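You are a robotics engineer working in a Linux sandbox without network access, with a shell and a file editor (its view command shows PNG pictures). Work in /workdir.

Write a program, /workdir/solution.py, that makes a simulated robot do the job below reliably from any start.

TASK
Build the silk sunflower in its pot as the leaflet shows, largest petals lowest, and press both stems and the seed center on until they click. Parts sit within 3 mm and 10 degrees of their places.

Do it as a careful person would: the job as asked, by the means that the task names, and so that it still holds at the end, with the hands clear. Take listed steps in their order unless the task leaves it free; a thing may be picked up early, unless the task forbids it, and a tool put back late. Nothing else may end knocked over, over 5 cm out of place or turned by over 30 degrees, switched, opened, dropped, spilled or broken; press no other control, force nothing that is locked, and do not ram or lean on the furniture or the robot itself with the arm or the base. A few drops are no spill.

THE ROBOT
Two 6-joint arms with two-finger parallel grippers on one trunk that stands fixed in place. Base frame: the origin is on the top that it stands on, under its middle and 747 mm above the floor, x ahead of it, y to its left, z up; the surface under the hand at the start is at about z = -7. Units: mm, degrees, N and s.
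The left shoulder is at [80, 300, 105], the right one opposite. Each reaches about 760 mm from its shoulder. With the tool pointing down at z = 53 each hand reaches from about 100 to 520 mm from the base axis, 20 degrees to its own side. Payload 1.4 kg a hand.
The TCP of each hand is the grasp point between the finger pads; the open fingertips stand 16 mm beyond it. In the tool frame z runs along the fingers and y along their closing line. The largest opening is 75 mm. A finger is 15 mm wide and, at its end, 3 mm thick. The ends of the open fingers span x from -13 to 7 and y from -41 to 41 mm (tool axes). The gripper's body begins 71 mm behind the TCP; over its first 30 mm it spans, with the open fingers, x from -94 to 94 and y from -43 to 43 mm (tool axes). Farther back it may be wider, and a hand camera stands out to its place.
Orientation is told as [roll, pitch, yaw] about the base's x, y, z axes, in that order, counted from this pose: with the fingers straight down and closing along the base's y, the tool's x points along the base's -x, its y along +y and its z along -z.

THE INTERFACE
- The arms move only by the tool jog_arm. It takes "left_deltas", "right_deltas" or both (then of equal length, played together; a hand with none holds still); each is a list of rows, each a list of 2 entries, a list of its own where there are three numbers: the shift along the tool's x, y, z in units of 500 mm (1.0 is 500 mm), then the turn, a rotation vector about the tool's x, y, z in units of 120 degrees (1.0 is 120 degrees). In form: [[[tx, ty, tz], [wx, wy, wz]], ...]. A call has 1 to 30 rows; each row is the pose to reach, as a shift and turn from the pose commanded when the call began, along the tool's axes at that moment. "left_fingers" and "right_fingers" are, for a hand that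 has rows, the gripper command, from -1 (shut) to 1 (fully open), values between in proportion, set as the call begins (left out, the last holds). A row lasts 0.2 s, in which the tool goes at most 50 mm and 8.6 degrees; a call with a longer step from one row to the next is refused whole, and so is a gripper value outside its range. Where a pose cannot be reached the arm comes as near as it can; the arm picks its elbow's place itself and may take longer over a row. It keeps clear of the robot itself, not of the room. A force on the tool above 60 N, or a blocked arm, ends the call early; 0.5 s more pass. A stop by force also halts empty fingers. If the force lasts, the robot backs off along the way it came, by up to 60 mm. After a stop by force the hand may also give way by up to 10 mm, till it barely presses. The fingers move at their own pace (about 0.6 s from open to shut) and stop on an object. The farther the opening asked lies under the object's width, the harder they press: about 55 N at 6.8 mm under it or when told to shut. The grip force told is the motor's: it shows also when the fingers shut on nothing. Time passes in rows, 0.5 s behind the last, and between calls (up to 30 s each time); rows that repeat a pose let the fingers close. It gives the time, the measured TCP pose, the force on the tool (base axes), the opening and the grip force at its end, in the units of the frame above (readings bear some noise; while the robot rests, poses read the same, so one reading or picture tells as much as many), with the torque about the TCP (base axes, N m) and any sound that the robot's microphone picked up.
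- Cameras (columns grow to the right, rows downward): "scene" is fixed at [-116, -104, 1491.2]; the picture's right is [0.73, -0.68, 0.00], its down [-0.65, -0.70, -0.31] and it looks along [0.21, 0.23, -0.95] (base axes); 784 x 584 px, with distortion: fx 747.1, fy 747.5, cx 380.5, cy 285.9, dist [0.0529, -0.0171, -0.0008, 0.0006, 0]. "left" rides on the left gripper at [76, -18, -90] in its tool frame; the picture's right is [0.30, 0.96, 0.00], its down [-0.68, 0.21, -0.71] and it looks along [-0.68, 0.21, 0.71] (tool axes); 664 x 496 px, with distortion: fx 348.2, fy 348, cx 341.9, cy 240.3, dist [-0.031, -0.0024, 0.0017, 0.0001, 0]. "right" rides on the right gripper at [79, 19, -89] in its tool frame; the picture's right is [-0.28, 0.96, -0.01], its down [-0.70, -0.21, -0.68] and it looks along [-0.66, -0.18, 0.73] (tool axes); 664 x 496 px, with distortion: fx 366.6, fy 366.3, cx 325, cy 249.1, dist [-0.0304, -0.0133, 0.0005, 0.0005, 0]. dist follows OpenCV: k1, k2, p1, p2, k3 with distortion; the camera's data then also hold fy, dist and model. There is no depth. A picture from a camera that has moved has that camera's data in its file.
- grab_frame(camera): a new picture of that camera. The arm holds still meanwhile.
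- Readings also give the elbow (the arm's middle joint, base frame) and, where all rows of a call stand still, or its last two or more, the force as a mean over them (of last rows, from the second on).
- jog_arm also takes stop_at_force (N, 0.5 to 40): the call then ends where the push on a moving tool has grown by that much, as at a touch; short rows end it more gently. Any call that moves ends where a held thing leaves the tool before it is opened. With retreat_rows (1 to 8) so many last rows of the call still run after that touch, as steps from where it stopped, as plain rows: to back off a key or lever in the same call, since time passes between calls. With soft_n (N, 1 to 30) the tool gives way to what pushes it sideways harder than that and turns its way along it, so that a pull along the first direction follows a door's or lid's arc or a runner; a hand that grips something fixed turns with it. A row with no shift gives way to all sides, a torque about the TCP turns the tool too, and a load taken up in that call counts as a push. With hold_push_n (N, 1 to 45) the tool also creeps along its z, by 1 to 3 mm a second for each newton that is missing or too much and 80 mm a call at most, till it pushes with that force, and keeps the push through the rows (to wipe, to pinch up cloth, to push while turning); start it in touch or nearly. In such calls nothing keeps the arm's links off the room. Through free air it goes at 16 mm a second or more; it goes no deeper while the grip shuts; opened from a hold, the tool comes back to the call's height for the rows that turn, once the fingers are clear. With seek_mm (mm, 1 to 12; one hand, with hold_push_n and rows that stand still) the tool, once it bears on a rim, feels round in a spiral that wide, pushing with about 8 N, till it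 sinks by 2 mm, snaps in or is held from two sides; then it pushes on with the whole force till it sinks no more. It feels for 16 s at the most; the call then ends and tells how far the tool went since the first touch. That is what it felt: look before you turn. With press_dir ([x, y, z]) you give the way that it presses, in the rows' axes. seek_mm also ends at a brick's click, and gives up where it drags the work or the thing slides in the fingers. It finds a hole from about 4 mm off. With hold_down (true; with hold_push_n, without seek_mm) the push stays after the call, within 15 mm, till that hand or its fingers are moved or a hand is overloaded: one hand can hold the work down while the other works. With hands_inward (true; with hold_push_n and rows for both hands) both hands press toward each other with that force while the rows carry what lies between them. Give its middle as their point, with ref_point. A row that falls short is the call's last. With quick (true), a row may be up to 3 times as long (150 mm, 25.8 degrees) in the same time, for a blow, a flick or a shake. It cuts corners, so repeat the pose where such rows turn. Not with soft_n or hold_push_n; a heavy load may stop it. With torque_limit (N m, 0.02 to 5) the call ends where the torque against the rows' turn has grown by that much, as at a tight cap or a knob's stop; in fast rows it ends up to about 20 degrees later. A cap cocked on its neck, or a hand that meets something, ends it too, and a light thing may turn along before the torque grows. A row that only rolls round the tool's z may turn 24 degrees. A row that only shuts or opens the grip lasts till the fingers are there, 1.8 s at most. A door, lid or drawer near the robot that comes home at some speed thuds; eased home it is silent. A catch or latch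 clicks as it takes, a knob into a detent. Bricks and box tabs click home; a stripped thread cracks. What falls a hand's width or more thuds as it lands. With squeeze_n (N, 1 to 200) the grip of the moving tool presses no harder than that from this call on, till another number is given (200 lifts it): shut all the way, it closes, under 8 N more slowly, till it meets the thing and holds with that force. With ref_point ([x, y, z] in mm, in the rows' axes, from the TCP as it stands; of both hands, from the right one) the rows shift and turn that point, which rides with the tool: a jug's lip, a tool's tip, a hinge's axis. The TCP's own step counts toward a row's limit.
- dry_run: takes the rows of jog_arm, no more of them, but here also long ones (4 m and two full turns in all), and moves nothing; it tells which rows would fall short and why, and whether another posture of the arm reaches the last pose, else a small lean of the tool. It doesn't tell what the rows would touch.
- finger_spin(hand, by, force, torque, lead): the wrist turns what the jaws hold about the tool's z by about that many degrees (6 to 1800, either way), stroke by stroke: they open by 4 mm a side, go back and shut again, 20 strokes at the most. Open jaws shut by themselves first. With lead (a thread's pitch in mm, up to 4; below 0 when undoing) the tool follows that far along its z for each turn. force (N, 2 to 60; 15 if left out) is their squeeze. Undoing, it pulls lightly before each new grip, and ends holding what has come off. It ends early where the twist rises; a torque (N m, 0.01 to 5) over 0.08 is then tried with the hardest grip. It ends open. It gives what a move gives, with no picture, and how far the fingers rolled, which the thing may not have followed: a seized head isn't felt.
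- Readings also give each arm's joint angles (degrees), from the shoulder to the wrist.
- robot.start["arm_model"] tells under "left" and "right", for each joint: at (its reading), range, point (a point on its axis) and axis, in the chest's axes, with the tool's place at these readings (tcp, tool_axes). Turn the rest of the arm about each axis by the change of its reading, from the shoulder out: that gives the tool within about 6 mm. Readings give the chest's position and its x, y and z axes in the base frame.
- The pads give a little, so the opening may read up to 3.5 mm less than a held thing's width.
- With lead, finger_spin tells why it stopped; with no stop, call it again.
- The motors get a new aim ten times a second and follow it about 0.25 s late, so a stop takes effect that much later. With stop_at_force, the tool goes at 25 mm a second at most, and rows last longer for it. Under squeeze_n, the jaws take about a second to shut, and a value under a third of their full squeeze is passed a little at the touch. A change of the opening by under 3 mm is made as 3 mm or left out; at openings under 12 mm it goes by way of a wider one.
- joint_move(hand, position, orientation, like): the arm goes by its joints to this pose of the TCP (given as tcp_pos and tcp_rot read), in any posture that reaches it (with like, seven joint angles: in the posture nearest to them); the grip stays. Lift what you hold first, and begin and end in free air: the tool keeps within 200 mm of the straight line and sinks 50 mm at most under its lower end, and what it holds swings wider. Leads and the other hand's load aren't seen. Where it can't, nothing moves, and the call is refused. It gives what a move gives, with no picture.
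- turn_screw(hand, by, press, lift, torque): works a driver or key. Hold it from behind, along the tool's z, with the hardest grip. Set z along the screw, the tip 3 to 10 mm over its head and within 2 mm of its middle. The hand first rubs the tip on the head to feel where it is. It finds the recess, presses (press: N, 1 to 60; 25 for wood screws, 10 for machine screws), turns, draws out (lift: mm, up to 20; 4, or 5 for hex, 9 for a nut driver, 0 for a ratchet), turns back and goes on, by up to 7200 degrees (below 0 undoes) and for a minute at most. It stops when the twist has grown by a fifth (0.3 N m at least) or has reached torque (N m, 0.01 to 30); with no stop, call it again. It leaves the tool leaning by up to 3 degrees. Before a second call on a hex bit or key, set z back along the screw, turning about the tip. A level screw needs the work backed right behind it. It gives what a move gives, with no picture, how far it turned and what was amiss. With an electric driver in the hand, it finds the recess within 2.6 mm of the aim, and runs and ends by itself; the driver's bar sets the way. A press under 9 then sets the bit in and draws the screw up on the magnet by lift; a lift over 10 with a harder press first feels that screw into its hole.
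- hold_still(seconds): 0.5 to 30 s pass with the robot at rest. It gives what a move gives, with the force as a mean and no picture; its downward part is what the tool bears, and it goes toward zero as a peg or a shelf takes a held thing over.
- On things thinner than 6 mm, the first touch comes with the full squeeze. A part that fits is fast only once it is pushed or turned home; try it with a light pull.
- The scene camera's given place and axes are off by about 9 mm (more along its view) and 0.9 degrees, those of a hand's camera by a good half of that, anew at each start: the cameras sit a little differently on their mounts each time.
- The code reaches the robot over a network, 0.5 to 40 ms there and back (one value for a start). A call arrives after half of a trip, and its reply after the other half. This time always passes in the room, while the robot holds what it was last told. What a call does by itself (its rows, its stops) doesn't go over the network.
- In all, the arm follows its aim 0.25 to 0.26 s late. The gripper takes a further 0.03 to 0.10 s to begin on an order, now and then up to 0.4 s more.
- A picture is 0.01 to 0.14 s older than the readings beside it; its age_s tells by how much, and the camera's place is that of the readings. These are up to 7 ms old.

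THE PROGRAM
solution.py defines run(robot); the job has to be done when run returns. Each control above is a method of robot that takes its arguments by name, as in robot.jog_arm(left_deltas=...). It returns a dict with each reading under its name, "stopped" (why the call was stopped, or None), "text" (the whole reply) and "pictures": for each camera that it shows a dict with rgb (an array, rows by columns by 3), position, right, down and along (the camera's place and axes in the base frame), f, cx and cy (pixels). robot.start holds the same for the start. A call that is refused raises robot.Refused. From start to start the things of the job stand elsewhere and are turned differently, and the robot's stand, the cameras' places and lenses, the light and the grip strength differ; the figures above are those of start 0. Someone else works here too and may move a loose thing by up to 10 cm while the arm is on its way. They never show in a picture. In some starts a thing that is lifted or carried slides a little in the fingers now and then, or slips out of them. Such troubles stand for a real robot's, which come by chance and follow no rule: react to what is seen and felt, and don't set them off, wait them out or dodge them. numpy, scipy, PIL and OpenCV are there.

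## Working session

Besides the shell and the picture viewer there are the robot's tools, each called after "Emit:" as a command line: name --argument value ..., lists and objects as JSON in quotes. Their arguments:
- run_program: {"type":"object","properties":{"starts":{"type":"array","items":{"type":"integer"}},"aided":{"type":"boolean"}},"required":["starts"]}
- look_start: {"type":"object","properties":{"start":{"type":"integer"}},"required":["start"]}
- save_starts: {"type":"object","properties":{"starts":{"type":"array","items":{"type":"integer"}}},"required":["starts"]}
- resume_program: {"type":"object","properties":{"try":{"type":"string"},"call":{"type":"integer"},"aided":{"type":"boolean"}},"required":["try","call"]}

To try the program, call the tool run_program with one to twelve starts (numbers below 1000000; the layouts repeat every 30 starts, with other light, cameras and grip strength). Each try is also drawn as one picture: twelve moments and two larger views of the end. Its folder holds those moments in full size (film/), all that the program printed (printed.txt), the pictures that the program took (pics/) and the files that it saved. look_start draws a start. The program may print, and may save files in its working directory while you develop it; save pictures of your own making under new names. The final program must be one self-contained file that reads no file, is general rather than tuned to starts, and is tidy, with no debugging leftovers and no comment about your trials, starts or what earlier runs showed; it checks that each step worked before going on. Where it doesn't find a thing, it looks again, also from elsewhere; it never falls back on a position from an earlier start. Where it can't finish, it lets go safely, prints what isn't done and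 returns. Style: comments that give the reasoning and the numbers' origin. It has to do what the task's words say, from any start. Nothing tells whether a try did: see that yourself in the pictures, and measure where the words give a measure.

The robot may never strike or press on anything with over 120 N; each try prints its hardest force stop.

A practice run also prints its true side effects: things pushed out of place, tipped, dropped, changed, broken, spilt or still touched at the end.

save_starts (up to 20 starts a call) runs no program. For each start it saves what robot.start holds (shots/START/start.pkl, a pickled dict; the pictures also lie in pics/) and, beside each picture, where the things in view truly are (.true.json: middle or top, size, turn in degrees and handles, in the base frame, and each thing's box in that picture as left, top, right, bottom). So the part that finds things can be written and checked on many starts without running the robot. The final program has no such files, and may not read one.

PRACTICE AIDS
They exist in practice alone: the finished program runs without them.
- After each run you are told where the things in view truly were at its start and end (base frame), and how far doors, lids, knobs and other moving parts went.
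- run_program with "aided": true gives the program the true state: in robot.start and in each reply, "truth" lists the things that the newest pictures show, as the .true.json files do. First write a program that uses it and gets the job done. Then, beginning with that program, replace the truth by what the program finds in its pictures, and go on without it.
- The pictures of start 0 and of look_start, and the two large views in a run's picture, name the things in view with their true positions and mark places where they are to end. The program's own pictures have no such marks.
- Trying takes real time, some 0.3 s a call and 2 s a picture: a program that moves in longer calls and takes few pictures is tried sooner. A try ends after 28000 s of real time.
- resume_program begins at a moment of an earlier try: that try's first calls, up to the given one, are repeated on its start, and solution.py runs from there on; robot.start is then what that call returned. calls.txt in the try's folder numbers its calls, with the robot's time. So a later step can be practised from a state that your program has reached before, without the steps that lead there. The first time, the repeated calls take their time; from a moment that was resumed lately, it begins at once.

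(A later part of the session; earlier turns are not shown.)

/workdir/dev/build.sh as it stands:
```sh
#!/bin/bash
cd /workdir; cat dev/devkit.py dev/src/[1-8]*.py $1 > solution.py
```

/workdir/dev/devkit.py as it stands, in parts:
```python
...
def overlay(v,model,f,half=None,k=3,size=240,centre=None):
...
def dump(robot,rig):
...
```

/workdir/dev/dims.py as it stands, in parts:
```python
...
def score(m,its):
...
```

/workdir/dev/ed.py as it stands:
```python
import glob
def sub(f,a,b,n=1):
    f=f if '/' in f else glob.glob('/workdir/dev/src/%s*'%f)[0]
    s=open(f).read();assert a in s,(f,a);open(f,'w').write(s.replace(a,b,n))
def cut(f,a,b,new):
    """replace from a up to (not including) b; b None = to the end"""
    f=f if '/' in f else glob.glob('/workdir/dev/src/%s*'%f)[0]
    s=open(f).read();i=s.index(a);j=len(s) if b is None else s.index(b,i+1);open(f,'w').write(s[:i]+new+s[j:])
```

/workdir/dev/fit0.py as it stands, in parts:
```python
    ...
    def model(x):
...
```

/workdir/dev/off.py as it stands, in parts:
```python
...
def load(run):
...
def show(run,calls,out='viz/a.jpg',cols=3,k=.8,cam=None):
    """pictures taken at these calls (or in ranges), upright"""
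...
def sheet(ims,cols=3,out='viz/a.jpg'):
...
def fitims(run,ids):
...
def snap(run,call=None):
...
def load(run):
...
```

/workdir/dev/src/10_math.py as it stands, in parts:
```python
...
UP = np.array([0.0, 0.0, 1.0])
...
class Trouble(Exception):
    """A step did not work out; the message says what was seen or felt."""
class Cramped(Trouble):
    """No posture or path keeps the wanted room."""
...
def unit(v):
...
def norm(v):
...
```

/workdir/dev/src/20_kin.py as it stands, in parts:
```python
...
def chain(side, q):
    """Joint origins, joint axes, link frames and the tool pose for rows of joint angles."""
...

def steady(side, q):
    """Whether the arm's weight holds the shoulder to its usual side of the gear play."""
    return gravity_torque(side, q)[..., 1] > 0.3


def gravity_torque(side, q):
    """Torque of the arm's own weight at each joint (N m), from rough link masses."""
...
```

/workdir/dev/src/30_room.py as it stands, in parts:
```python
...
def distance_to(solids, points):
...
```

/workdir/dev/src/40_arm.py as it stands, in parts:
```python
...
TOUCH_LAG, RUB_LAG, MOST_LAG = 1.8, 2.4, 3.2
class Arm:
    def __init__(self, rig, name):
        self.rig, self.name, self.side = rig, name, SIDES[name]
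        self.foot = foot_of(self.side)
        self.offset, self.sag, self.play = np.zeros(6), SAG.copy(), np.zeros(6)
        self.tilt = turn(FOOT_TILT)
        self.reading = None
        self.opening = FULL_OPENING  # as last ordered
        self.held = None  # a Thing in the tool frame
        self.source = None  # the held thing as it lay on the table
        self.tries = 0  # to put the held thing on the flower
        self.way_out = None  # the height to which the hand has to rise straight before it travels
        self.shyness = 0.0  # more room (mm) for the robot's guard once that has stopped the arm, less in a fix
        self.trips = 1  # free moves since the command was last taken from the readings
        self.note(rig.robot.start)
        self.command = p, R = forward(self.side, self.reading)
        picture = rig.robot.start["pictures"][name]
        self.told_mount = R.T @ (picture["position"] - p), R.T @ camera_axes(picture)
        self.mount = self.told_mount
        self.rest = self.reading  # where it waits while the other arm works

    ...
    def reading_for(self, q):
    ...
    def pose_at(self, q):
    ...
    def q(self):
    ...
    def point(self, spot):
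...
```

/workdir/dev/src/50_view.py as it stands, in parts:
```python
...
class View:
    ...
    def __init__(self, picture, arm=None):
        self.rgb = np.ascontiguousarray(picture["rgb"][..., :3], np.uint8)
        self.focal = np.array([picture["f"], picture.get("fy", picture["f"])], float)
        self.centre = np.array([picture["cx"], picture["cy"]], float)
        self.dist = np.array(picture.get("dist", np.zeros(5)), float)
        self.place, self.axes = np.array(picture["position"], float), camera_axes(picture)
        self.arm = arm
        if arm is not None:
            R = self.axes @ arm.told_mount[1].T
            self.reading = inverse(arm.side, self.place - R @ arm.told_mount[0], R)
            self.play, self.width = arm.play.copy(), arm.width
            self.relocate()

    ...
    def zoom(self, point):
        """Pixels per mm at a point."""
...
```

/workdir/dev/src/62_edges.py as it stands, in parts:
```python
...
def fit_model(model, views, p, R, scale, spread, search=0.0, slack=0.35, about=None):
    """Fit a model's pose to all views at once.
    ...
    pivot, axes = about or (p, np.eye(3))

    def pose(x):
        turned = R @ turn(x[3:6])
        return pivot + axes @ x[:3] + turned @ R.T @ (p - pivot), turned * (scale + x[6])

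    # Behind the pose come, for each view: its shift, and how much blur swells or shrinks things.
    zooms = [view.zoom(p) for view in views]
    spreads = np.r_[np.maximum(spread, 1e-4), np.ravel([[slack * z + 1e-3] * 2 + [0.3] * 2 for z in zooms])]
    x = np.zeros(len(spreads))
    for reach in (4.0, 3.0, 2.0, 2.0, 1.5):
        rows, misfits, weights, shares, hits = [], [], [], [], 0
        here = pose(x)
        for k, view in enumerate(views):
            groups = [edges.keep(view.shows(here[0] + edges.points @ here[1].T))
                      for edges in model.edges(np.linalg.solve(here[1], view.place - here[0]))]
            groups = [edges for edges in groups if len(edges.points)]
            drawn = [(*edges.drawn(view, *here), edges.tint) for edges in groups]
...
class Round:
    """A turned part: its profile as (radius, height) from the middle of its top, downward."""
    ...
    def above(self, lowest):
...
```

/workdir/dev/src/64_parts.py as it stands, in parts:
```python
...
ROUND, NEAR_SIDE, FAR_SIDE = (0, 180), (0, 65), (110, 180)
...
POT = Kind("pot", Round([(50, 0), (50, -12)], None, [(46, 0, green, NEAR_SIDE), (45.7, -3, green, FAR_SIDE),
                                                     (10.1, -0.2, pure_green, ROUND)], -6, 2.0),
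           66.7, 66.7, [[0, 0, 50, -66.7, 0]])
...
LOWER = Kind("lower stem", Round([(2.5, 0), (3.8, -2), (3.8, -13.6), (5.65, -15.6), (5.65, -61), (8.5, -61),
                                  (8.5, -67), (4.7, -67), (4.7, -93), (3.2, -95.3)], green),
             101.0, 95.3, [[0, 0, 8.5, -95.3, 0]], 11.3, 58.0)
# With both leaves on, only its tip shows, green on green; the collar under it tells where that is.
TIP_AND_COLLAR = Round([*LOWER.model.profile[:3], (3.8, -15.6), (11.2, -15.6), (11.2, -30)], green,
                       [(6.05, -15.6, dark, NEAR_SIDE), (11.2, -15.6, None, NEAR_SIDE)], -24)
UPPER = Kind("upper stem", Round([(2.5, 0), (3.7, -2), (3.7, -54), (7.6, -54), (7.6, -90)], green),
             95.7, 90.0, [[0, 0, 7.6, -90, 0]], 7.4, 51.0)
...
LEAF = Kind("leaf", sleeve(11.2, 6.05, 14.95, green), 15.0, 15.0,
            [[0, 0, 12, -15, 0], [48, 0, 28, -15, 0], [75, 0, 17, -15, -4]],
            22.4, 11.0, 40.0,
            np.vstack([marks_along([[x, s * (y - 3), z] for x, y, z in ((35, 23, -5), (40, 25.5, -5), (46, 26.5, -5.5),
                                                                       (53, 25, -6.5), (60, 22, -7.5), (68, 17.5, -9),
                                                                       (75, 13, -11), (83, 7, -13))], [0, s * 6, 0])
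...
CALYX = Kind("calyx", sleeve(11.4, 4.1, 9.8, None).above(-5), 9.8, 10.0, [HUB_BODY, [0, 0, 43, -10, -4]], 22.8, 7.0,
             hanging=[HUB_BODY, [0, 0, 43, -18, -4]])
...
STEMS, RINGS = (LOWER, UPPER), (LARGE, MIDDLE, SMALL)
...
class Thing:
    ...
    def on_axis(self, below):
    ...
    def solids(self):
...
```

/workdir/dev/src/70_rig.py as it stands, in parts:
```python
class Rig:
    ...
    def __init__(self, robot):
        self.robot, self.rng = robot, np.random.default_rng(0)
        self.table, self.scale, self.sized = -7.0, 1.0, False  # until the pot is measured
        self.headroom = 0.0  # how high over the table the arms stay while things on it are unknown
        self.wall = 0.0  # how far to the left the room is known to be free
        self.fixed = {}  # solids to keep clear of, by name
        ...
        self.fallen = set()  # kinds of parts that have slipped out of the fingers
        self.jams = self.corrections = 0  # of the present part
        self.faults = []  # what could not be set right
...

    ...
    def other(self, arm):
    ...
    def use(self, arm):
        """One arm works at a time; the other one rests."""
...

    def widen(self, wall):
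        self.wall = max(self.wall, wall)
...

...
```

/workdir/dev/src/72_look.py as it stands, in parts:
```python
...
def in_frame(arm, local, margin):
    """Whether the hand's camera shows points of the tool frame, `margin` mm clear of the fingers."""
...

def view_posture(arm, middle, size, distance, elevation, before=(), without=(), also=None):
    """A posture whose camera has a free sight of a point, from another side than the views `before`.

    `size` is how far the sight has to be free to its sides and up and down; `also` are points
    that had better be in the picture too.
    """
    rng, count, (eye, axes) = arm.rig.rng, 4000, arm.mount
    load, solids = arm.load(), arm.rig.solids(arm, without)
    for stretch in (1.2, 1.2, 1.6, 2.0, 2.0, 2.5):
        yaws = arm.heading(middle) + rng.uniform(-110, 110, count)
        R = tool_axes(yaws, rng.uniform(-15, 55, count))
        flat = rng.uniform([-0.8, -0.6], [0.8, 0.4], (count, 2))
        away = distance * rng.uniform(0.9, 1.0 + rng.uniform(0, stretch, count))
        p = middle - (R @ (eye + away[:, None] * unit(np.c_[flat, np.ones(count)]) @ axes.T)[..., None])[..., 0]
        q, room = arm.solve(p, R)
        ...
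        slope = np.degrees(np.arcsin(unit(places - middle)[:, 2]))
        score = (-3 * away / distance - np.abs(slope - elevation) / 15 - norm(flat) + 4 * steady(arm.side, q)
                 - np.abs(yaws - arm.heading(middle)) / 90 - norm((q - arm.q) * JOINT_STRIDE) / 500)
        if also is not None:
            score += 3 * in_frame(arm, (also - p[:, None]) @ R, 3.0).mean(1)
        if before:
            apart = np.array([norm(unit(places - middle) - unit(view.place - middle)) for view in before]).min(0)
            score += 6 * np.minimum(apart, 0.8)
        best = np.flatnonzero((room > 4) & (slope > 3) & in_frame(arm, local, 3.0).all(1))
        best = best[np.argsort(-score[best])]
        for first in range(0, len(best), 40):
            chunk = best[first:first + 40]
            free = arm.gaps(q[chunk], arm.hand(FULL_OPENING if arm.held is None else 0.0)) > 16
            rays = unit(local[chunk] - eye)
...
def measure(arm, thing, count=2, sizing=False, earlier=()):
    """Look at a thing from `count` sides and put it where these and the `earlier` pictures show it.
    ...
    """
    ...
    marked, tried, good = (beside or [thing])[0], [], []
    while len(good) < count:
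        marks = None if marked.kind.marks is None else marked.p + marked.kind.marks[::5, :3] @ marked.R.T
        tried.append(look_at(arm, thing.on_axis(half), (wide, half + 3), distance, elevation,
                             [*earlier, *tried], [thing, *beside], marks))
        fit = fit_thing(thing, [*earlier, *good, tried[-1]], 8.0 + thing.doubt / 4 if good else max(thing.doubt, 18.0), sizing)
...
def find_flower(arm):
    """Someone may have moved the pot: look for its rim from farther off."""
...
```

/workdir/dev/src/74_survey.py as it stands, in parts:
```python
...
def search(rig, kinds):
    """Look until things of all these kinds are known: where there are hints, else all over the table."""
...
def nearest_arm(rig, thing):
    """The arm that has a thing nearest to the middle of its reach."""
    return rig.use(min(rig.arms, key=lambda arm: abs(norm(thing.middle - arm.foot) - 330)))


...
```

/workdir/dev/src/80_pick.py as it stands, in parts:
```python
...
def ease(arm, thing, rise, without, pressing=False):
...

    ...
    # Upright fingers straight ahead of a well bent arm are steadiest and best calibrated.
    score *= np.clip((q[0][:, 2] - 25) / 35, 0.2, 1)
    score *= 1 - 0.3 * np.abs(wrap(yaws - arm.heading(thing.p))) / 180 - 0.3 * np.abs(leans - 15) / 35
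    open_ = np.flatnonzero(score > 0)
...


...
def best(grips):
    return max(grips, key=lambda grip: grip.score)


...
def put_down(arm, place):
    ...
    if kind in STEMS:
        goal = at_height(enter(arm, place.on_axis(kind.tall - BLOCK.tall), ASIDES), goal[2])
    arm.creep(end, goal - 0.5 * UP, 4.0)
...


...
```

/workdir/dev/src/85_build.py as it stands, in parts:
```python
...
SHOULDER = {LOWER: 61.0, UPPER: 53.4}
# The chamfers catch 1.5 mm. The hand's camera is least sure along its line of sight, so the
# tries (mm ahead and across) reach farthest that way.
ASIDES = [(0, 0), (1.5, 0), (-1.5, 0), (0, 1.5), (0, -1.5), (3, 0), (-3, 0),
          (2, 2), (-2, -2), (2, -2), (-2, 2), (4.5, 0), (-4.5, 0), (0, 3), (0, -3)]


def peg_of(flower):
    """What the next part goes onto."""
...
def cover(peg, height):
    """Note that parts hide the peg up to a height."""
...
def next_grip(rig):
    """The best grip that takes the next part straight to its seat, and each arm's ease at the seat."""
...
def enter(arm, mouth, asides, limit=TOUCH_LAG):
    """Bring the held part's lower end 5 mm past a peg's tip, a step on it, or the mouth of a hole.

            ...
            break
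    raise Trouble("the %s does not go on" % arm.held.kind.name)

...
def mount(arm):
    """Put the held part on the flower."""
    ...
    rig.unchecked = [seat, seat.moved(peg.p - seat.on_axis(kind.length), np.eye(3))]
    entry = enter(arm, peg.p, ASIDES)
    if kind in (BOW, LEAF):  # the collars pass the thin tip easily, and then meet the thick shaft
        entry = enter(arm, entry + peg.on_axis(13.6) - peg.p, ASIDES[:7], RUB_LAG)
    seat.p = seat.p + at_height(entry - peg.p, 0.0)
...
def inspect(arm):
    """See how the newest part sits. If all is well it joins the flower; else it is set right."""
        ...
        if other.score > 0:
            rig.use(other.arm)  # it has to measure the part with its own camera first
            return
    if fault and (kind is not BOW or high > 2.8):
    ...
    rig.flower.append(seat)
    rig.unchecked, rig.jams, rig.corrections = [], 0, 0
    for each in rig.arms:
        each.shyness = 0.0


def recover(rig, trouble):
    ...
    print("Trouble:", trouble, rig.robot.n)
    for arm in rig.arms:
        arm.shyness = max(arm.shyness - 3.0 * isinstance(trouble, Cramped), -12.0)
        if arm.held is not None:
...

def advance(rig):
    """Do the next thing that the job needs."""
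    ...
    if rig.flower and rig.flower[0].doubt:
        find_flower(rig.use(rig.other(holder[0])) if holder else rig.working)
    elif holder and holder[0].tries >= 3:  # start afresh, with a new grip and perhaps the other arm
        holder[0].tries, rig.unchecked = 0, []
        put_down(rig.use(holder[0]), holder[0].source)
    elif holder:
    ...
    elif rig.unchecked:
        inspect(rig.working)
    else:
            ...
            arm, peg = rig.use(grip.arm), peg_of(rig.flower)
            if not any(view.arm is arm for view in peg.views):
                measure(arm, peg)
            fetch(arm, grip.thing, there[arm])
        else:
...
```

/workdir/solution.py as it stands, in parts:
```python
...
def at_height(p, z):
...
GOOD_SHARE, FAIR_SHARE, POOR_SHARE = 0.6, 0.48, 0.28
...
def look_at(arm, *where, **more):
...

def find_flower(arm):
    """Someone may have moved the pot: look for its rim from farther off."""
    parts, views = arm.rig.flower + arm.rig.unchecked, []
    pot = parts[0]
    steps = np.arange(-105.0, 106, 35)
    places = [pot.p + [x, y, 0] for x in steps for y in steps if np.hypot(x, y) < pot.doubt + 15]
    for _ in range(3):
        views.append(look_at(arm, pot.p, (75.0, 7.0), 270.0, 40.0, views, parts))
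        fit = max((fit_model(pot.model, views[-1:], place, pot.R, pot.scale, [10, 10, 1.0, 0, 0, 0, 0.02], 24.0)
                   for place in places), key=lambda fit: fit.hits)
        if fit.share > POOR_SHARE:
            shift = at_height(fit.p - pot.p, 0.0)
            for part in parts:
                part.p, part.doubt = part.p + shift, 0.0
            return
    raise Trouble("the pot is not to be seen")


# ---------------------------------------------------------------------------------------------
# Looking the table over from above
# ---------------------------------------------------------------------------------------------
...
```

View /workdir/viz/a.jpg

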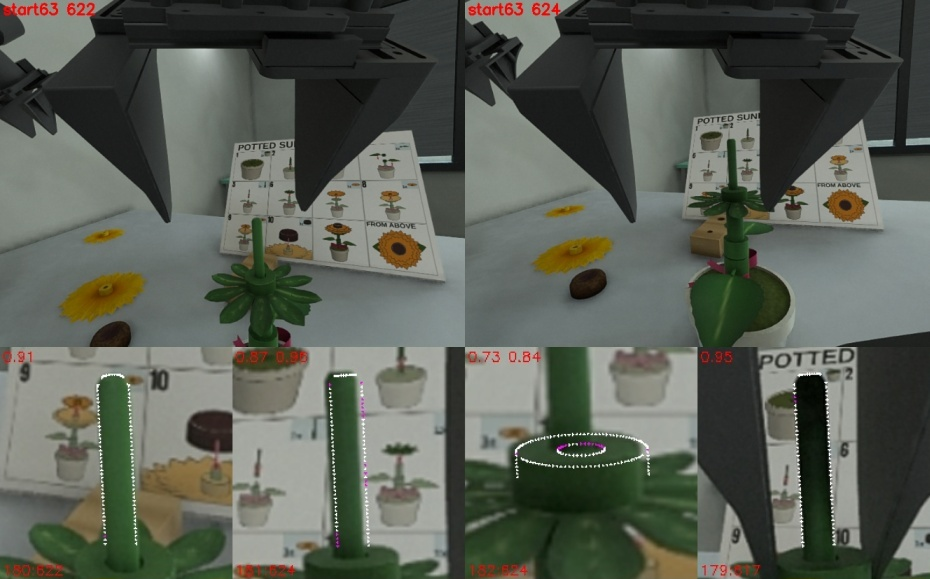

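```bash
cd /workdir && cat > dev/pegviews.py <<'EOF'
exec(open('/workdir/dev/off.py').read())
out=[]
for run in sorted(sum((glob.glob('runs/%s*'%a) for a in sys.argv[1:]),[])):
    if not os.path.exists(run+'/dump.pkl'): continue
    rig,V,d=load(run);done=set()
    for n,idx,p,R,scale,spread,a,k,prof,low in d['fits']:
        kind=[K for K in STEMS if prof.shape==K.model.profile.shape and np.allclose(prof,K.model.profile)]
        if not kind or p[2]<110 or idx[-1] in done or spread[2]<4: continue
        done.add(idx[-1]);v=V[idx[-1]];T=[t for t in d['log'][v.call][2].get('truth',[]) if kind[0].name in t['name']]
        if not T or v.width<70 or low>-20: continue
        tip=np.array(T[0]['centre'],float)+kind[0].length*scale/2*UP
        f=fit_model(kind[0].model.above(low),[v],tip,np.eye(3),scale,[3,3,3,1.5,1.5,0,0],8.0,0.0)
        if f.share<.75: continue
        ray=unit(tip-v.place);side=unit(np.cross(ray,UP));up=np.cross(side,ray)
        e=(unit(f.p-v.place)-ray)*norm(tip-v.place)
        o,ax,_,_,_=chain(v.arm.side,v.reading);J=np.radians(np.cross(ax[0],tip-o[0]))
        out.append(dict(run=run,arm=v.arm.name,call=v.call,e=np.array([e@side,e@up]),B=np.array([side,up]),J=J@np.array([side,up]).T,g=gravity_torque(v.arm.side,v.reading),q=v.reading,kind=kind[0].name,play=v.play))
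pickle.dump(out,open('/tmp/pegviews.pkl','wb'));print(len(out))
EOF
python3 dev/pegviews.py 030 031 036
cat > /tmp/b.py <<'EOF'
import pickle,numpy as np
np.set_printoptions(suppress=True,precision=2,linewidth=200)
D=pickle.load(open('/tmp/pegviews.pkl','rb'))
g=np.array([x['g'] for x in D]);e=np.array([x['e'] for x in D]);q=np.array([x['q'] for x in D])
for lo,hi in ((-5,-1),(-1,-.3),(-.3,.3),(.3,1),(1,2),(2,4),(4,6),(6,20)):
    m=(g[:,1]>lo)&(g[:,1]<=hi);print('shoulder',lo,hi,m.sum(),e[m].mean(0),e[m].std(0))
for lo,hi in ((-5,-.2),(-.2,0),(0,.2),(.2,.5),(.5,.8),(.8,2)):
    m=(g[:,3]>lo)&(g[:,3]<=hi);print('wrist',lo,hi,m.sum(),e[m].mean(0),e[m].std(0))
for x in D:
    if 'start63' in x['run']: print(x['call'],x['arm'],x['kind'],x['e'],x['q'].round(),x['g'][1:4])
EOF
python3 /tmp/b.py
```

```text
443
shoulder -5 -1 2 [-4.9   4.05] [1.28 0.53]
shoulder -1 -0.3 0 [nan nan] [nan nan]
shoulder -0.3 0.3 5 [4.89 1.56] [2.19 3.6 ]
shoulder 0.3 1 30 [0.48 0.72] [4.58 3.18]
shoulder 1 2 34 [-0.12  0.43] [4.25 2.79]
shoulder 2 4 84 [-1.61  1.03] [4.48 2.71]
shoulder 4 6 121 [-0.88  0.86] [5.06 2.32]
shoulder 6 20 167 [-0.57  1.19] [5.49 2.51]
wrist -5 -0.2 0 [nan nan] [nan nan]
wrist -0.2 0 5 [ 0.18 -0.63] [2.94 3.78]
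wrist 0 0.2 26 [-1.64  1.08] [4.78 2.97]
wrist 0.2 0.5 118 [-0.56  1.49] [5.36 2.91]
wrist 0.5 0.8 181 [-0.83  1.09] [4.85 2.59]
wrist 0.8 2 113 [-0.49  0.39] [5.23 1.87]
196 right lower stem [ 1.   10.16] [ 31. -31. 125.  70.  89.  -3.] [0.95 5.02 0.39]
301 right lower stem [8.96 7.51] [ 18. -36. 121.  78.  72. -36.] [0.23 4.89 0.43]
303 right lower stem [-9.52  7.43] [ 64. -30. 116.  83. 115.  58.] [0.7  4.75 0.28]
562 right upper stem [4.39 3.92] [ 23. -35. 117.  80.  81. -17.] [0.21 4.82 0.47]
564 right upper stem [-7.75  6.56] [ 34. -21. 111.  83.  96.  27.] [1.86 4.72 0.15]
622 right upper stem [-3.62  3.51] [ 41. -47. 113.  79.  94.   7.] [-1.27  4.61  0.89]
624 right upper stem [-6.17  4.58] [ 72. -54. 126.  83. 114.  36.] [-1.84  4.64  0.65]
1059 right upper stem [-8.89  4.16] [ 58. -31. 113.  80. 122.  53.] [0.65 4.8  0.45]
1061 right upper stem [1.53 6.04] [ 36. -30. 108.  80.  75. -25.] [0.83 4.8  0.55]
1063 right upper stem [-4.76  6.73] [ 43. -32. 111.  74.  97.  12.] [0.66 4.95 0.71]/tmp/b.py:6: RuntimeWarning: Mean of empty slice.
  m=(g[:,1]>lo)&(g[:,1]<=hi);print('shoulder',lo,hi,m.sum(),e[m].mean(0),e[m].std(0))
numpy/_core/_methods.py:136: RuntimeWarning: invalid value encountered in divide
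  ret = um.true_divide(
numpy/_core/_methods.py:222: RuntimeWarning: Degrees of freedom <= 0 for slice
  ret = _var(a, axis=axis, dtype=dtype, out=out, ddof=ddof,
numpy/_core/_methods.py:180: RuntimeWarning: invalid value encountered in divide
  arrmean = um.true_divide(arrmean, div, out=arrmean,
numpy/_core/_methods.py:211: RuntimeWarning: invalid value encountered in divide
  ret = um.true_divide(
/tmp/b.py:8: RuntimeWarning: Mean of empty slice.
  m=(g[:,3]>lo)&(g[:,3]<=hi);print('wrist',lo,hi,m.sum(),e[m].mean(0),e[m].std(0))
```

```bash
cd /workdir && cat > /tmp/b.py <<'EOF'
import pickle,numpy as np,collections
np.set_printoptions(suppress=True,precision=2,linewidth=200)
D=pickle.load(open('/tmp/pegviews.pkl','rb'));G=collections.defaultdict(list)
for x in D: G[x['run'],x['arm'],x['kind']].append(x)
res=[]
for k,L in G.items():
    if len(L)<4: continue
    A=np.vstack([x['B'] for x in L]);b=np.concatenate([x['e'] for x in L]);o=np.linalg.lstsq(A,b,rcond=None)[0]
    for x in L: x['r']=x['e']-x['B']@o;res.append(x)
    if 'start63' in k[0]: print(k,o,[x['r'] for x in L])
g=np.array([x['g'] for x in res]);e=np.array([x['r'] for x in res])
for lo,hi in ((-5,-1),(-.3,.3),(.3,1),(1,2),(2,4),(4,6),(6,20)):
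    m=(g[:,1]>lo)&(g[:,1]<=hi);print('shoulder',lo,hi,m.sum(),e[m].mean(0),e[m].std(0))
for x in res:
    if np.abs(x['r']).max()>2: print(x['run'][5:],x['call'],x['arm'],x['r'],x['q'].round(),x['g'][1:4])
EOF
python3 /tmp/b.py
```

```text
('runs/036_start63', 'right', 'upper stem') [10.74  7.38  1.82] [array([ 2.55, -1.36]), array([0.87, 1.02]), array([-1.19, -2.39]), array([-2.23,  2.54]), array([-0.11,  0.45]), array([ 0.29, -0.99]), array([-0.47,  0.58])]
shoulder -5 -1 2 [-1.71  0.08] [0.52 2.47]
shoulder -0.3 0.3 4 [ 0.94 -0.19] [0.94 0.85]
shoulder 0.3 1 23 [-0.07 -0.03] [0.28 0.37]
shoulder 1 2 27 [-0.01  0.01] [0.41 0.39]
shoulder 2 4 78 [-0.02 -0.02] [0.31 0.44]
shoulder 4 6 110 [-0.03 -0.02] [0.4  0.46]
shoulder 6 20 135 [-0.05  0.05] [0.36 0.36]
036_start63 562 right [ 2.55 -1.36] [ 23. -35. 117.  80.  81. -17.] [0.21 4.82 0.47]
036_start63 622 right [-1.19 -2.39] [ 41. -47. 113.  79.  94.   7.] [-1.27  4.61  0.89]
036_start63 624 right [-2.23  2.54] [ 72. -54. 126.  83. 114.  36.] [-1.84  4.64  0.65]
```

```bash
cd /workdir && cat > /tmp/e.py <<'EOF'
from ed import *
sub('20','''    """Whether the arm's weight holds the shoulder to its usual side of the gear play."""
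    return gravity_torque(side, q)[..., 1] > 0.3''','''    """Whether the arm's weight holds the shoulder to its usual side of the play; else it is off by 2 to 3 mm."""
    return gravity_torque(side, q)[..., 1] > 0.4''')
sub('50','''        self.arm = arm
        if arm is not None:''','''        self.arm, self.steady = arm, False
        if arm is not None:''')
sub('50','''            self.play, self.width = arm.play.copy(), arm.width
''','''            self.play, self.width, self.steady = arm.play.copy(), arm.width, steady(arm.side, self.reading)
''')
sub('62','''    spreads = np.r_[np.maximum(spread, 1e-4), np.ravel([[slack * z + 1e-3] * 2 + [0.3] * 2 for z in zooms])]
''','''    slacks = [slack * zoom * (1 if view.steady else 5) + 1e-3 for view, zoom in zip(views, zooms)]
    spreads = np.r_[np.maximum(spread, 1e-4), np.ravel([[each, each, 0.3, 0.3] for each in slacks])]
''')
sub('72','''    for stretch in (1.2, 1.2, 1.6, 2.0, 2.0, 2.5):
''','''    # Nearest and farthest, in units of the distance; an unsteady posture is the last resort.
    for near, far, fussy in [(0.9, 2.2, True)] * 2 + [(0.7, 1.5, True), (0.7, 3.0, True)] * 2 + [(0.8, 3.5, False)] * 3:
''')
sub('72','''        away = distance * rng.uniform(0.9, 1.0 + rng.uniform(0, stretch, count))
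''','''        away = distance * rng.uniform(near, rng.uniform(1.0, far, count))
''')
sub('72','''        score = (-3 * away / distance - np.abs(slope - elevation) / 15 - norm(flat) + 4 * steady(arm.side, q)
''','''        score = (-3 * np.abs(away / distance - 0.9) - np.abs(slope - elevation) / 15 - norm(flat)
''')
sub('72','''        best = np.flatnonzero((room > 4) & (slope > 3) & in_frame(arm, local, 3.0).all(1))
        best = best[np.argsort(-score[best])]
        for first in range(0, len(best), 40):
            chunk = best[first:first + 40]
''','''        fit = (room > 4) & (slope > 3) & (steady(arm.side, q, 0.25) | (not fussy))
        order = np.flatnonzero(fit & in_frame(arm, local, 3.0).all(1))
        order = order[np.argsort(-score[order])]
        for first in range(0, len(order), 40):
            chunk = order[first:first + 40]
''')
sub('20','def steady(side, q):','def steady(side, q, spare=0.0):')
sub('20','[..., 1] > 0.4','[..., 1] > 0.3 + spare')
sub('40','''        self.trips = 1  # free''','''        self.favour = 1.0  # falls as this arm fails with the present part, so that the other one gets its turn
        self.trips = 1  # free''')
sub('70','''    def widen(self, wall):''','''    def looker(self):
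        """The arm that is to look at the flower: rather an empty one, and rather the one that is there."""
        return self.use(max(self.arms, key=lambda arm: (arm.favour * (1 if arm.held is None else 0.5), arm is self.working)))

    def widen(self, wall):''')
sub('80','''    score *= np.clip((q[0][:, 2] - 25) / 35, 0.2, 1)
''','''    score *= np.clip((q[0][:, 2] - 25) / 35, 0.2, 1) * np.where(steady(arm.side, q[0], 0.25), 1, 0.3)
''')
sub('80','key=lambda grip: grip.score)','key=lambda grip: grip.score * grip.arm.favour)')
sub('74','''key=lambda arm: abs(norm(thing.middle - arm.foot) - 330)))''','''key=lambda arm: (abs(norm(thing.middle - arm.foot) - 330) + 100) / arm.favour))''')
sub('85','''        each.shyness = 0.0
''','''        each.shyness, each.favour = 0.0, 1.0
''')
sub('85','''    for arm in rig.arms:
        arm.shyness = max(''','''    rig.working.favour *= 0.4 if isinstance(trouble, Cramped) else 1.0
    for arm in rig.arms:
        arm.shyness = max(''')
sub('85','''        find_flower(rig.use(rig.other(holder[0])) if holder else rig.working)''','''        find_flower(rig.looker())''')
sub('85','''        holder[0].tries, rig.unchecked = 0, []
''','''        holder[0].tries, holder[0].favour, rig.unchecked = 0, 0.4 * holder[0].favour, []
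''')
sub('85','''        inspect(rig.working)''','''        inspect(rig.looker())''')
sub('85','''            if not any(view.arm is arm for view in peg.views):
                measure(arm, peg)
''','''            if not well_seen(arm, peg):
                measure(arm, peg)
            if not well_seen(arm, peg) and arm.favour > 0.1:
                raise Cramped("the %s arm has no steady view of the flower" % arm.name)
''')
sub('85','''def advance(rig):''','''def well_seen(arm, thing):
    return sum(view.arm is arm and view.steady for view in thing.views) >= 2


def advance(rig):''')
sub('85','''            rig.use(other.arm)  # it has to measure the part with its own camera first
''','''            rig.use(other.arm).favour = 1.0  # it has to measure the part with its own camera first
''')
sub('85','''# The chamfers catch 1.5 mm. The hand's camera is least sure along its line of sight, so the
# tries (mm ahead and across) reach farthest that way.
ASIDES = [(0, 0), (1.5, 0), (-1.5, 0), (0, 1.5), (0, -1.5), (3, 0), (-3, 0),
          (2, 2), (-2, -2), (2, -2), (-2, 2), (4.5, 0), (-4.5, 0), (0, 3), (0, -3)]
''','''# The chamfers catch 1.5 mm. The hand's camera is least sure along its line of sight, so the
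# tries (mm ahead and across) reach farthest that way. Each one may shift the pot, so they come
# in rounds, between which the peg is measured anew.
ASIDES = [[(0, 0), (-1.5, 0), (1.5, 0), (0, 1.5), (0, -1.5), (-3, 0), (3, 0)],
          [(0, 0), (-2, 0), (2, 0), (-4.5, 0), (4.5, 0), (0, 3), (0, -3)],
          [(0, 0), (-2, 2), (2, -2), (-2, -2), (2, 2)]]
''')
sub('85','entry = enter(arm, peg.p, ASIDES)','entry = enter(arm, peg.p, ASIDES[rig.rounds % len(ASIDES)])')
sub('85','ASIDES[:7], RUB_LAG)','ASIDES[0], RUB_LAG)')
sub('80','BLOCK.tall), ASIDES)','BLOCK.tall), sum(ASIDES, []))')
sub('85','''    raise Trouble("the %s does not go on" % arm.held.kind.name)''','''    else:
        arm.rig.rounds += 1
    raise Trouble("the %s does not go on" % arm.held.kind.name)''')
sub('85','rig.unchecked, rig.jams, rig.corrections = [], 0, 0','rig.unchecked, rig.rounds, rig.jams, rig.corrections = [], 0, 0, 0')
sub('70','self.jams = self.corrections = 0','self.rounds = self.jams = self.corrections = 0')
EOF
PYTHONPATH=dev python3 /tmp/e.py
cat >> dev/devkit.py <<'EOF'
_thaw=thaw
def thaw(data,robot):
    rig=_thaw(data,robot);rig.__dict__.setdefault('rounds',0)
    for a in rig.arms: a.__dict__.setdefault('favour',1.0)
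    return rig
EOF
cat > /tmp/a.py <<'EOF'
exec(open('/workdir/dev/off.py').read())
R=snap('036_start63',620);arm=R.arms[1];peg=peg_of(R.flower);cover(peg,R.unchecked[0].p[2]+1);half=min(peg.shown+8,60)/2
for i in range(5):
    t=time.time();q=view_posture(arm,peg.on_axis(half),(14,half+3),140,38,[],[peg,*R.unchecked]);p,Rr=arm.pose_at(q);print(q.round(),gravity_torque(-1,q)[1].round(2),gravity_torque(-1,arm.reading_for(q))[1].round(2),(p+Rr@arm.mount[0]-peg.p).round(),round(time.time()-t,2))
R=snap('036_start63',624);g,there=next_grip(R);print(g.arm.name,g.score,g.lean,g.yaw)
EOF
python3 /tmp/a.py; grep -v 'fit#\|spot v' runs/036_start56/notes.txt | grep -B4 -A8 'Trouble' | head -20;  grep 'fit#' runs/036_start56/notes.txt | awk -F'[][]' '$2>=420 && $2<=450' | cut -c7-120 | awk -F'[][]' '{if($2!=p)print; p=$2}'
```

```text
[ 76. -57. 123.  75. 130.  38.] -2.11 -2.22 [-166.  -56.    9.] 0.34
[ 82. -26. 107.  77. 128.  58.] 1.39 1.23 [-178.   59.   37.] 0.09
[ 67. -24. 101.  77. 110.  37.] 1.63 1.48 [-155.   38.   68.] 0.28
[ 26. -32. 105.  77.  77. -21.] 0.6 0.45 [-92. -86.  69.] 0.19
[-21. -29. 111.  77.  51. -58.] 0.94 0.78 [ -57. -175.   28.] 0.04
left 3.6454506765994985 45.0 330.0
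The leaf is on.
@394
upper stem right score 6.8 lean 30 yaw 40
@424
Trouble: the lower stem is not where it was 426
@427
@431
Trouble: the lower stem is not where it was 437
@438
@442
   entered (0, 0) [-0.6 -0.1 -5.8] 473
   down [-0.2  0.9  0.6] [-1.1 -2.7  9.9] clicks 0 491
   press 4.0 [-0.7 -0.9  4. ]
   press 7.0 [ 0.3 -0.1  7.4]
   press 10.0 [-0.4  0.2  9. ]
   press 13.0 [ 0.4 -0.7 12.5]
fit#107 [424] shares [1.] moved [ 0.06 -0.24 -0.11] turn [-0.4 -0.2  0. ] scale 0.990
fit#109 [426] shares [0.69 0.57 0.62] moved [-0.62  1.81  1.7 ] turn [-4.3 -1.1  0. ] scale 0.996
fit#111 [431] shares [0.19] moved [-12.81  -4.73   0.11] turn [0. 0. 0.] scale 0.991
fit#148 [435] shares [0.33] moved [-1.81  0.72 10.47] turn [ 0.3 -0.2 -0. ] scale 0.996
fit#150 [437] shares [0.13] moved [ 16.54   7.11 -12.98] turn [-0.3  0.2 -0. ] scale 0.996
fit#152 [442] shares [0.36] moved [ -4.47 -41.19   2.07] turn [-0. -0. -0.] scale 1.069
fit#189 [446] shares [0.64] moved [-2.84  3.65  0.76] turn [-1.3 -1.6  0. ] scale 0.996
fit#191 [448] shares [0.58] moved [ 5.11  4.76 -4.13] turn [ 0.8 -3.1  0. ] scale 0.996
fit#193 [450] shares [0.59 0.61] moved [-4.68 -1.63  5.34] turn [-4.4 -1.3  0. ] scale 0.996
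```

```bash
cd /workdir && for x in 56:426 56:437 63:459 81:471; do s=${x%:*}; c=${x#*:}; grep -B3 "Trouble: the lower stem is not where it was $c" runs/036_start$s/notes.txt | cut -c7-120; done
cat > /tmp/a.py <<'EOF'
exec(open('/workdir/dev/off.py').read())
ims=[]
for s,c in ((56,426),(56,437),(63,459),(81,471)):
    run='runs/036_start%d'%s;L=open(run+'/notes.txt').read().split('\n');i=[k for k,l in enumerate(L) if l.endswith('was %d'%c)][0]
    n=int(re.search(r'fit#(\d+)',L[i-1])[1]);a=cv2.resize(show(run,[c])[0],(400,300));ims.append(np.hstack([a]+[cv2.resize(x,(300,300)) for x in fitims(run,[n-2,n-1,n])]))
cv2.imwrite('viz/a.jpg',np.vstack(ims))
EOF
python3 /tmp/a.py
```

```text
fit#109 [426] shares [0.69 0.57 0.62] moved [-0.62  1.81  1.7 ] turn [-4.3 -1.1  0. ] scale 0.996
fit#110 [426] shares [0.68 0.71 0.14] moved [ 0.37 -1.8  -1.69] turn [-0.1  0.1 -0. ] scale 0.996
e: the lower stem is not where it was 426
fit#149 [435] shares [0.58] moved [-0.22  0.49 -0.01] turn [ 0.1 -0.5  0. ] scale 0.996
fit#150 [437] shares [0.13] moved [ 16.54   7.11 -12.98] turn [-0.3  0.2 -0. ] scale 0.996
fit#151 [437] shares [0.2] moved [ 0.53 -0.93 -0.61] turn [-0.1  0.1  0. ] scale 0.996
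e: the lower stem is not where it was 437
fit#102 [457] shares [0.4] moved [ 0.97 -0.88 -0.28] turn [-0.1  0.   0. ] scale 0.981
fit#103 [459] shares [0.66] moved [ 1.95 -4.03  8.87] turn [-0.7  0.1 -0. ] scale 0.981
fit#104 [459] shares [0.42] moved [ 2.42 -1.64 -1.33] turn [ 0. -0. -0.] scale 0.981
e: the lower stem is not where it was 459

fit#110 [471] shares [0.62] moved [1.98 2.75 3.1 ] turn [0.6 3.4 0. ] scale 0.975
fit#111 [471] shares [0.28] moved [-0.07  0.32 -3.64] turn [ 0. -0.  0.] scale 0.975
e: the lower stem is not where it was 471
```

View /workdir/viz/a.jpg

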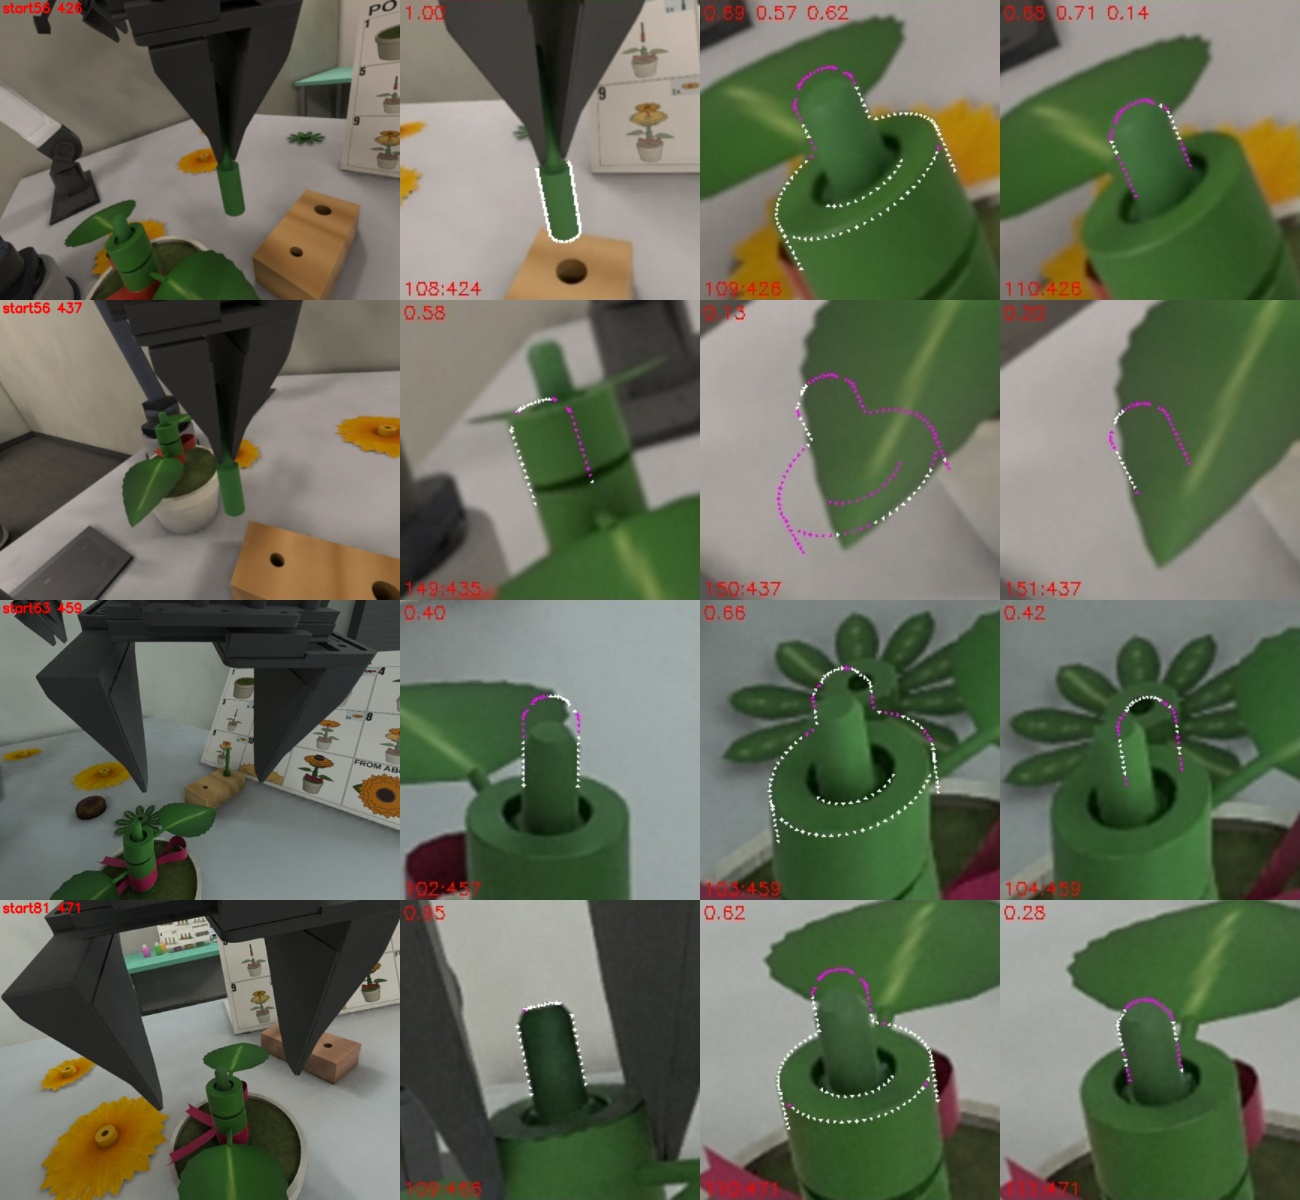

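```bash
cd /workdir && cat > /tmp/e.py <<'EOF'
from ed import *
cut('64','TIP_AND_COLLAR = ','UPPER = ','''TIP_AND_COLLAR = Round([*LOWER.model.profile[:3], (11.2, -13.6), (11.2, -28)], green,
                       [(6.05, -13.6, dark, NEAR_SIDE), (11.2, -13.6, None, NEAR_SIDE)], -22)
''')
sub('72','without=(), also=None):','without=(), also=None, backdrop=()):')
sub('72','''    that had better be in the picture too.
''','''    that had better be in the picture too, `backdrop` solids that had better not lie behind the point.
''')
sub('72','''        if before:
''','''        if backdrop:
            beyond = middle + unit(middle - places)[:, None] * np.arange(20.0, 320, 15)[:, None]
            score -= 4 * (distance_to(backdrop, beyond).min(1) < 5)
        if before:
''')
sub('72','''    while len(good) < count:
''','''    greens = [solid for other in arm.rig.loose + arm.rig.flower + beside if other.kind in (LEAF, CALYX, UPPER)
              for solid in other.solids() if thing.guide is not None and norm(solid.place - thing.p[:2]) > 20]
    while len(good) < count:
''')
sub('72','[thing, *beside], marks))','[thing, *beside], marks, greens))')
EOF
PYTHONPATH=dev python3 /tmp/e.py
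cat > /tmp/a.py <<'EOF'
exec(open('/workdir/dev/off.py').read())
ims=[]
for run in sorted(glob.glob('runs/036*')+glob.glob('runs/031*')):
    if not os.path.exists(run+'/dump.pkl'): continue
    rig,V,d=load(run);seen=set()
    for n,idx,p,R,scale,spread,a,k,prof,low in d['fits']:
        if a and a[0]==24.0 and n not in seen and len(seen)<2:
            seen.add(n);v=V[idx[0]];P=[x[2] for x in d['fits'] if x[0]==n]
            F=sorted((fit_model(POT.model,[v],p,R,scale,spread,24.0) for p in P),key=lambda f:-f.hits);f=F[0];g=[x for x in F if norm(x.p-f.p)>8][0]
            T=[t for t in d['log'][n][2]['truth'] if 'planter' in t['name']]
            print(run,n,'hits',f.hits,'share %.2f'%f.share,'next',g.hits,'%.2f'%g.share,'err',T and (f.p-T[0]['centre'])[:2].round(),'scale %.3f %.3f'%(f.scale,scale))
            ims.append(overlay(v,POT.model,f,half=110*v.zoom(f.p),size=300))
sheet(ims,4)
EOF
python3 /tmp/a.py
```

```text
runs/031_start36 1251 hits 99 share 0.41 next 75 0.32 err [-12.  -1.] scale 1.007 1.037
runs/031_start36 1259 hits 89 share 0.40 next 70 0.37 err [-10.   0.] scale 0.973 1.037
runs/036_start56 431 hits 88 share 0.38 next 77 0.32 err [ 23. -89.] scale 0.962 0.996
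runs/036_start56 442 hits 110 share 0.44 next 56 0.24 err [ 1. -1.] scale 0.999 0.996
runs/036_start63 461 hits 63 share 0.32 next 54 0.23 err [18.  9.] scale 0.919 0.981
runs/036_start81 473 hits 122 share 0.51 next 58 0.32 err [6. 2.] scale 0.970 0.975
```

View /workdir/viz/a.jpg

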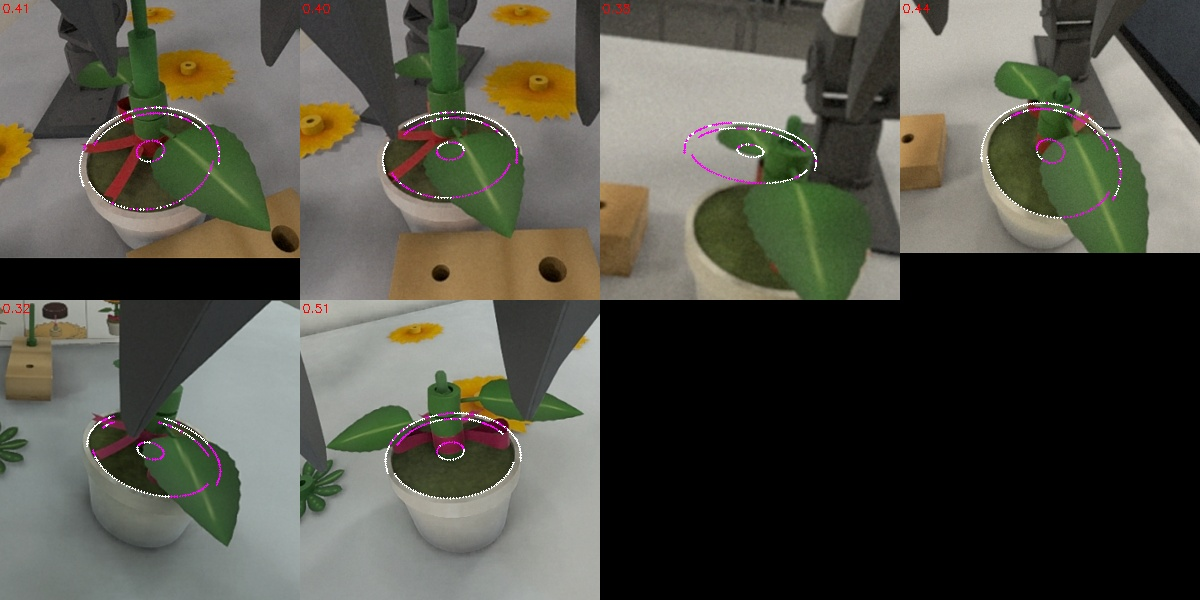

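```bash
cd /workdir && cat > /tmp/e.py <<'EOF'
from ed import *
cut('72','def find_flower(arm):',None,'''def find_flower(arm):
    """Someone may have moved the pot: look for its rim from farther off, till two pictures agree."""
    parts, views, found = arm.rig.flower + arm.rig.unchecked, [], []
    pot = parts[0]
    steps = np.arange(-105.0, 106, 35)
    places = [pot.p + [x, y, 0] for x in steps for y in steps if np.hypot(x, y) < pot.doubt + 15]
    for _ in range(4):
        views.append(look_at(arm, pot.p, (75.0, 7.0), 270.0, 40.0, views, parts))
        fit = max((fit_model(pot.model, views[-1:], place, pot.R, pot.scale, [10, 10, 1.0, 0, 0, 0, 0.02], 24.0)
                   for place in places), key=lambda fit: fit.hits)
        for other in found:
            if norm(other.p - fit.p) < 14 and max(fit.share, other.share) > POOR_SHARE:
                shift = at_height((fit.p + other.p) / 2 - pot.p, 0.0)
                for part in parts:
                    part.p, part.doubt = part.p + shift, 0.0
                return
        found.append(fit)
    arm.favour *= 0.4
    raise Trouble("the pot is not to be seen")
''')
EOF
PYTHONPATH=dev python3 /tmp/e.py; dev/build.sh dev/e9.py && python3 -c "import ast;ast.parse(open('solution.py').read())"
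```

```text
(no output)
```

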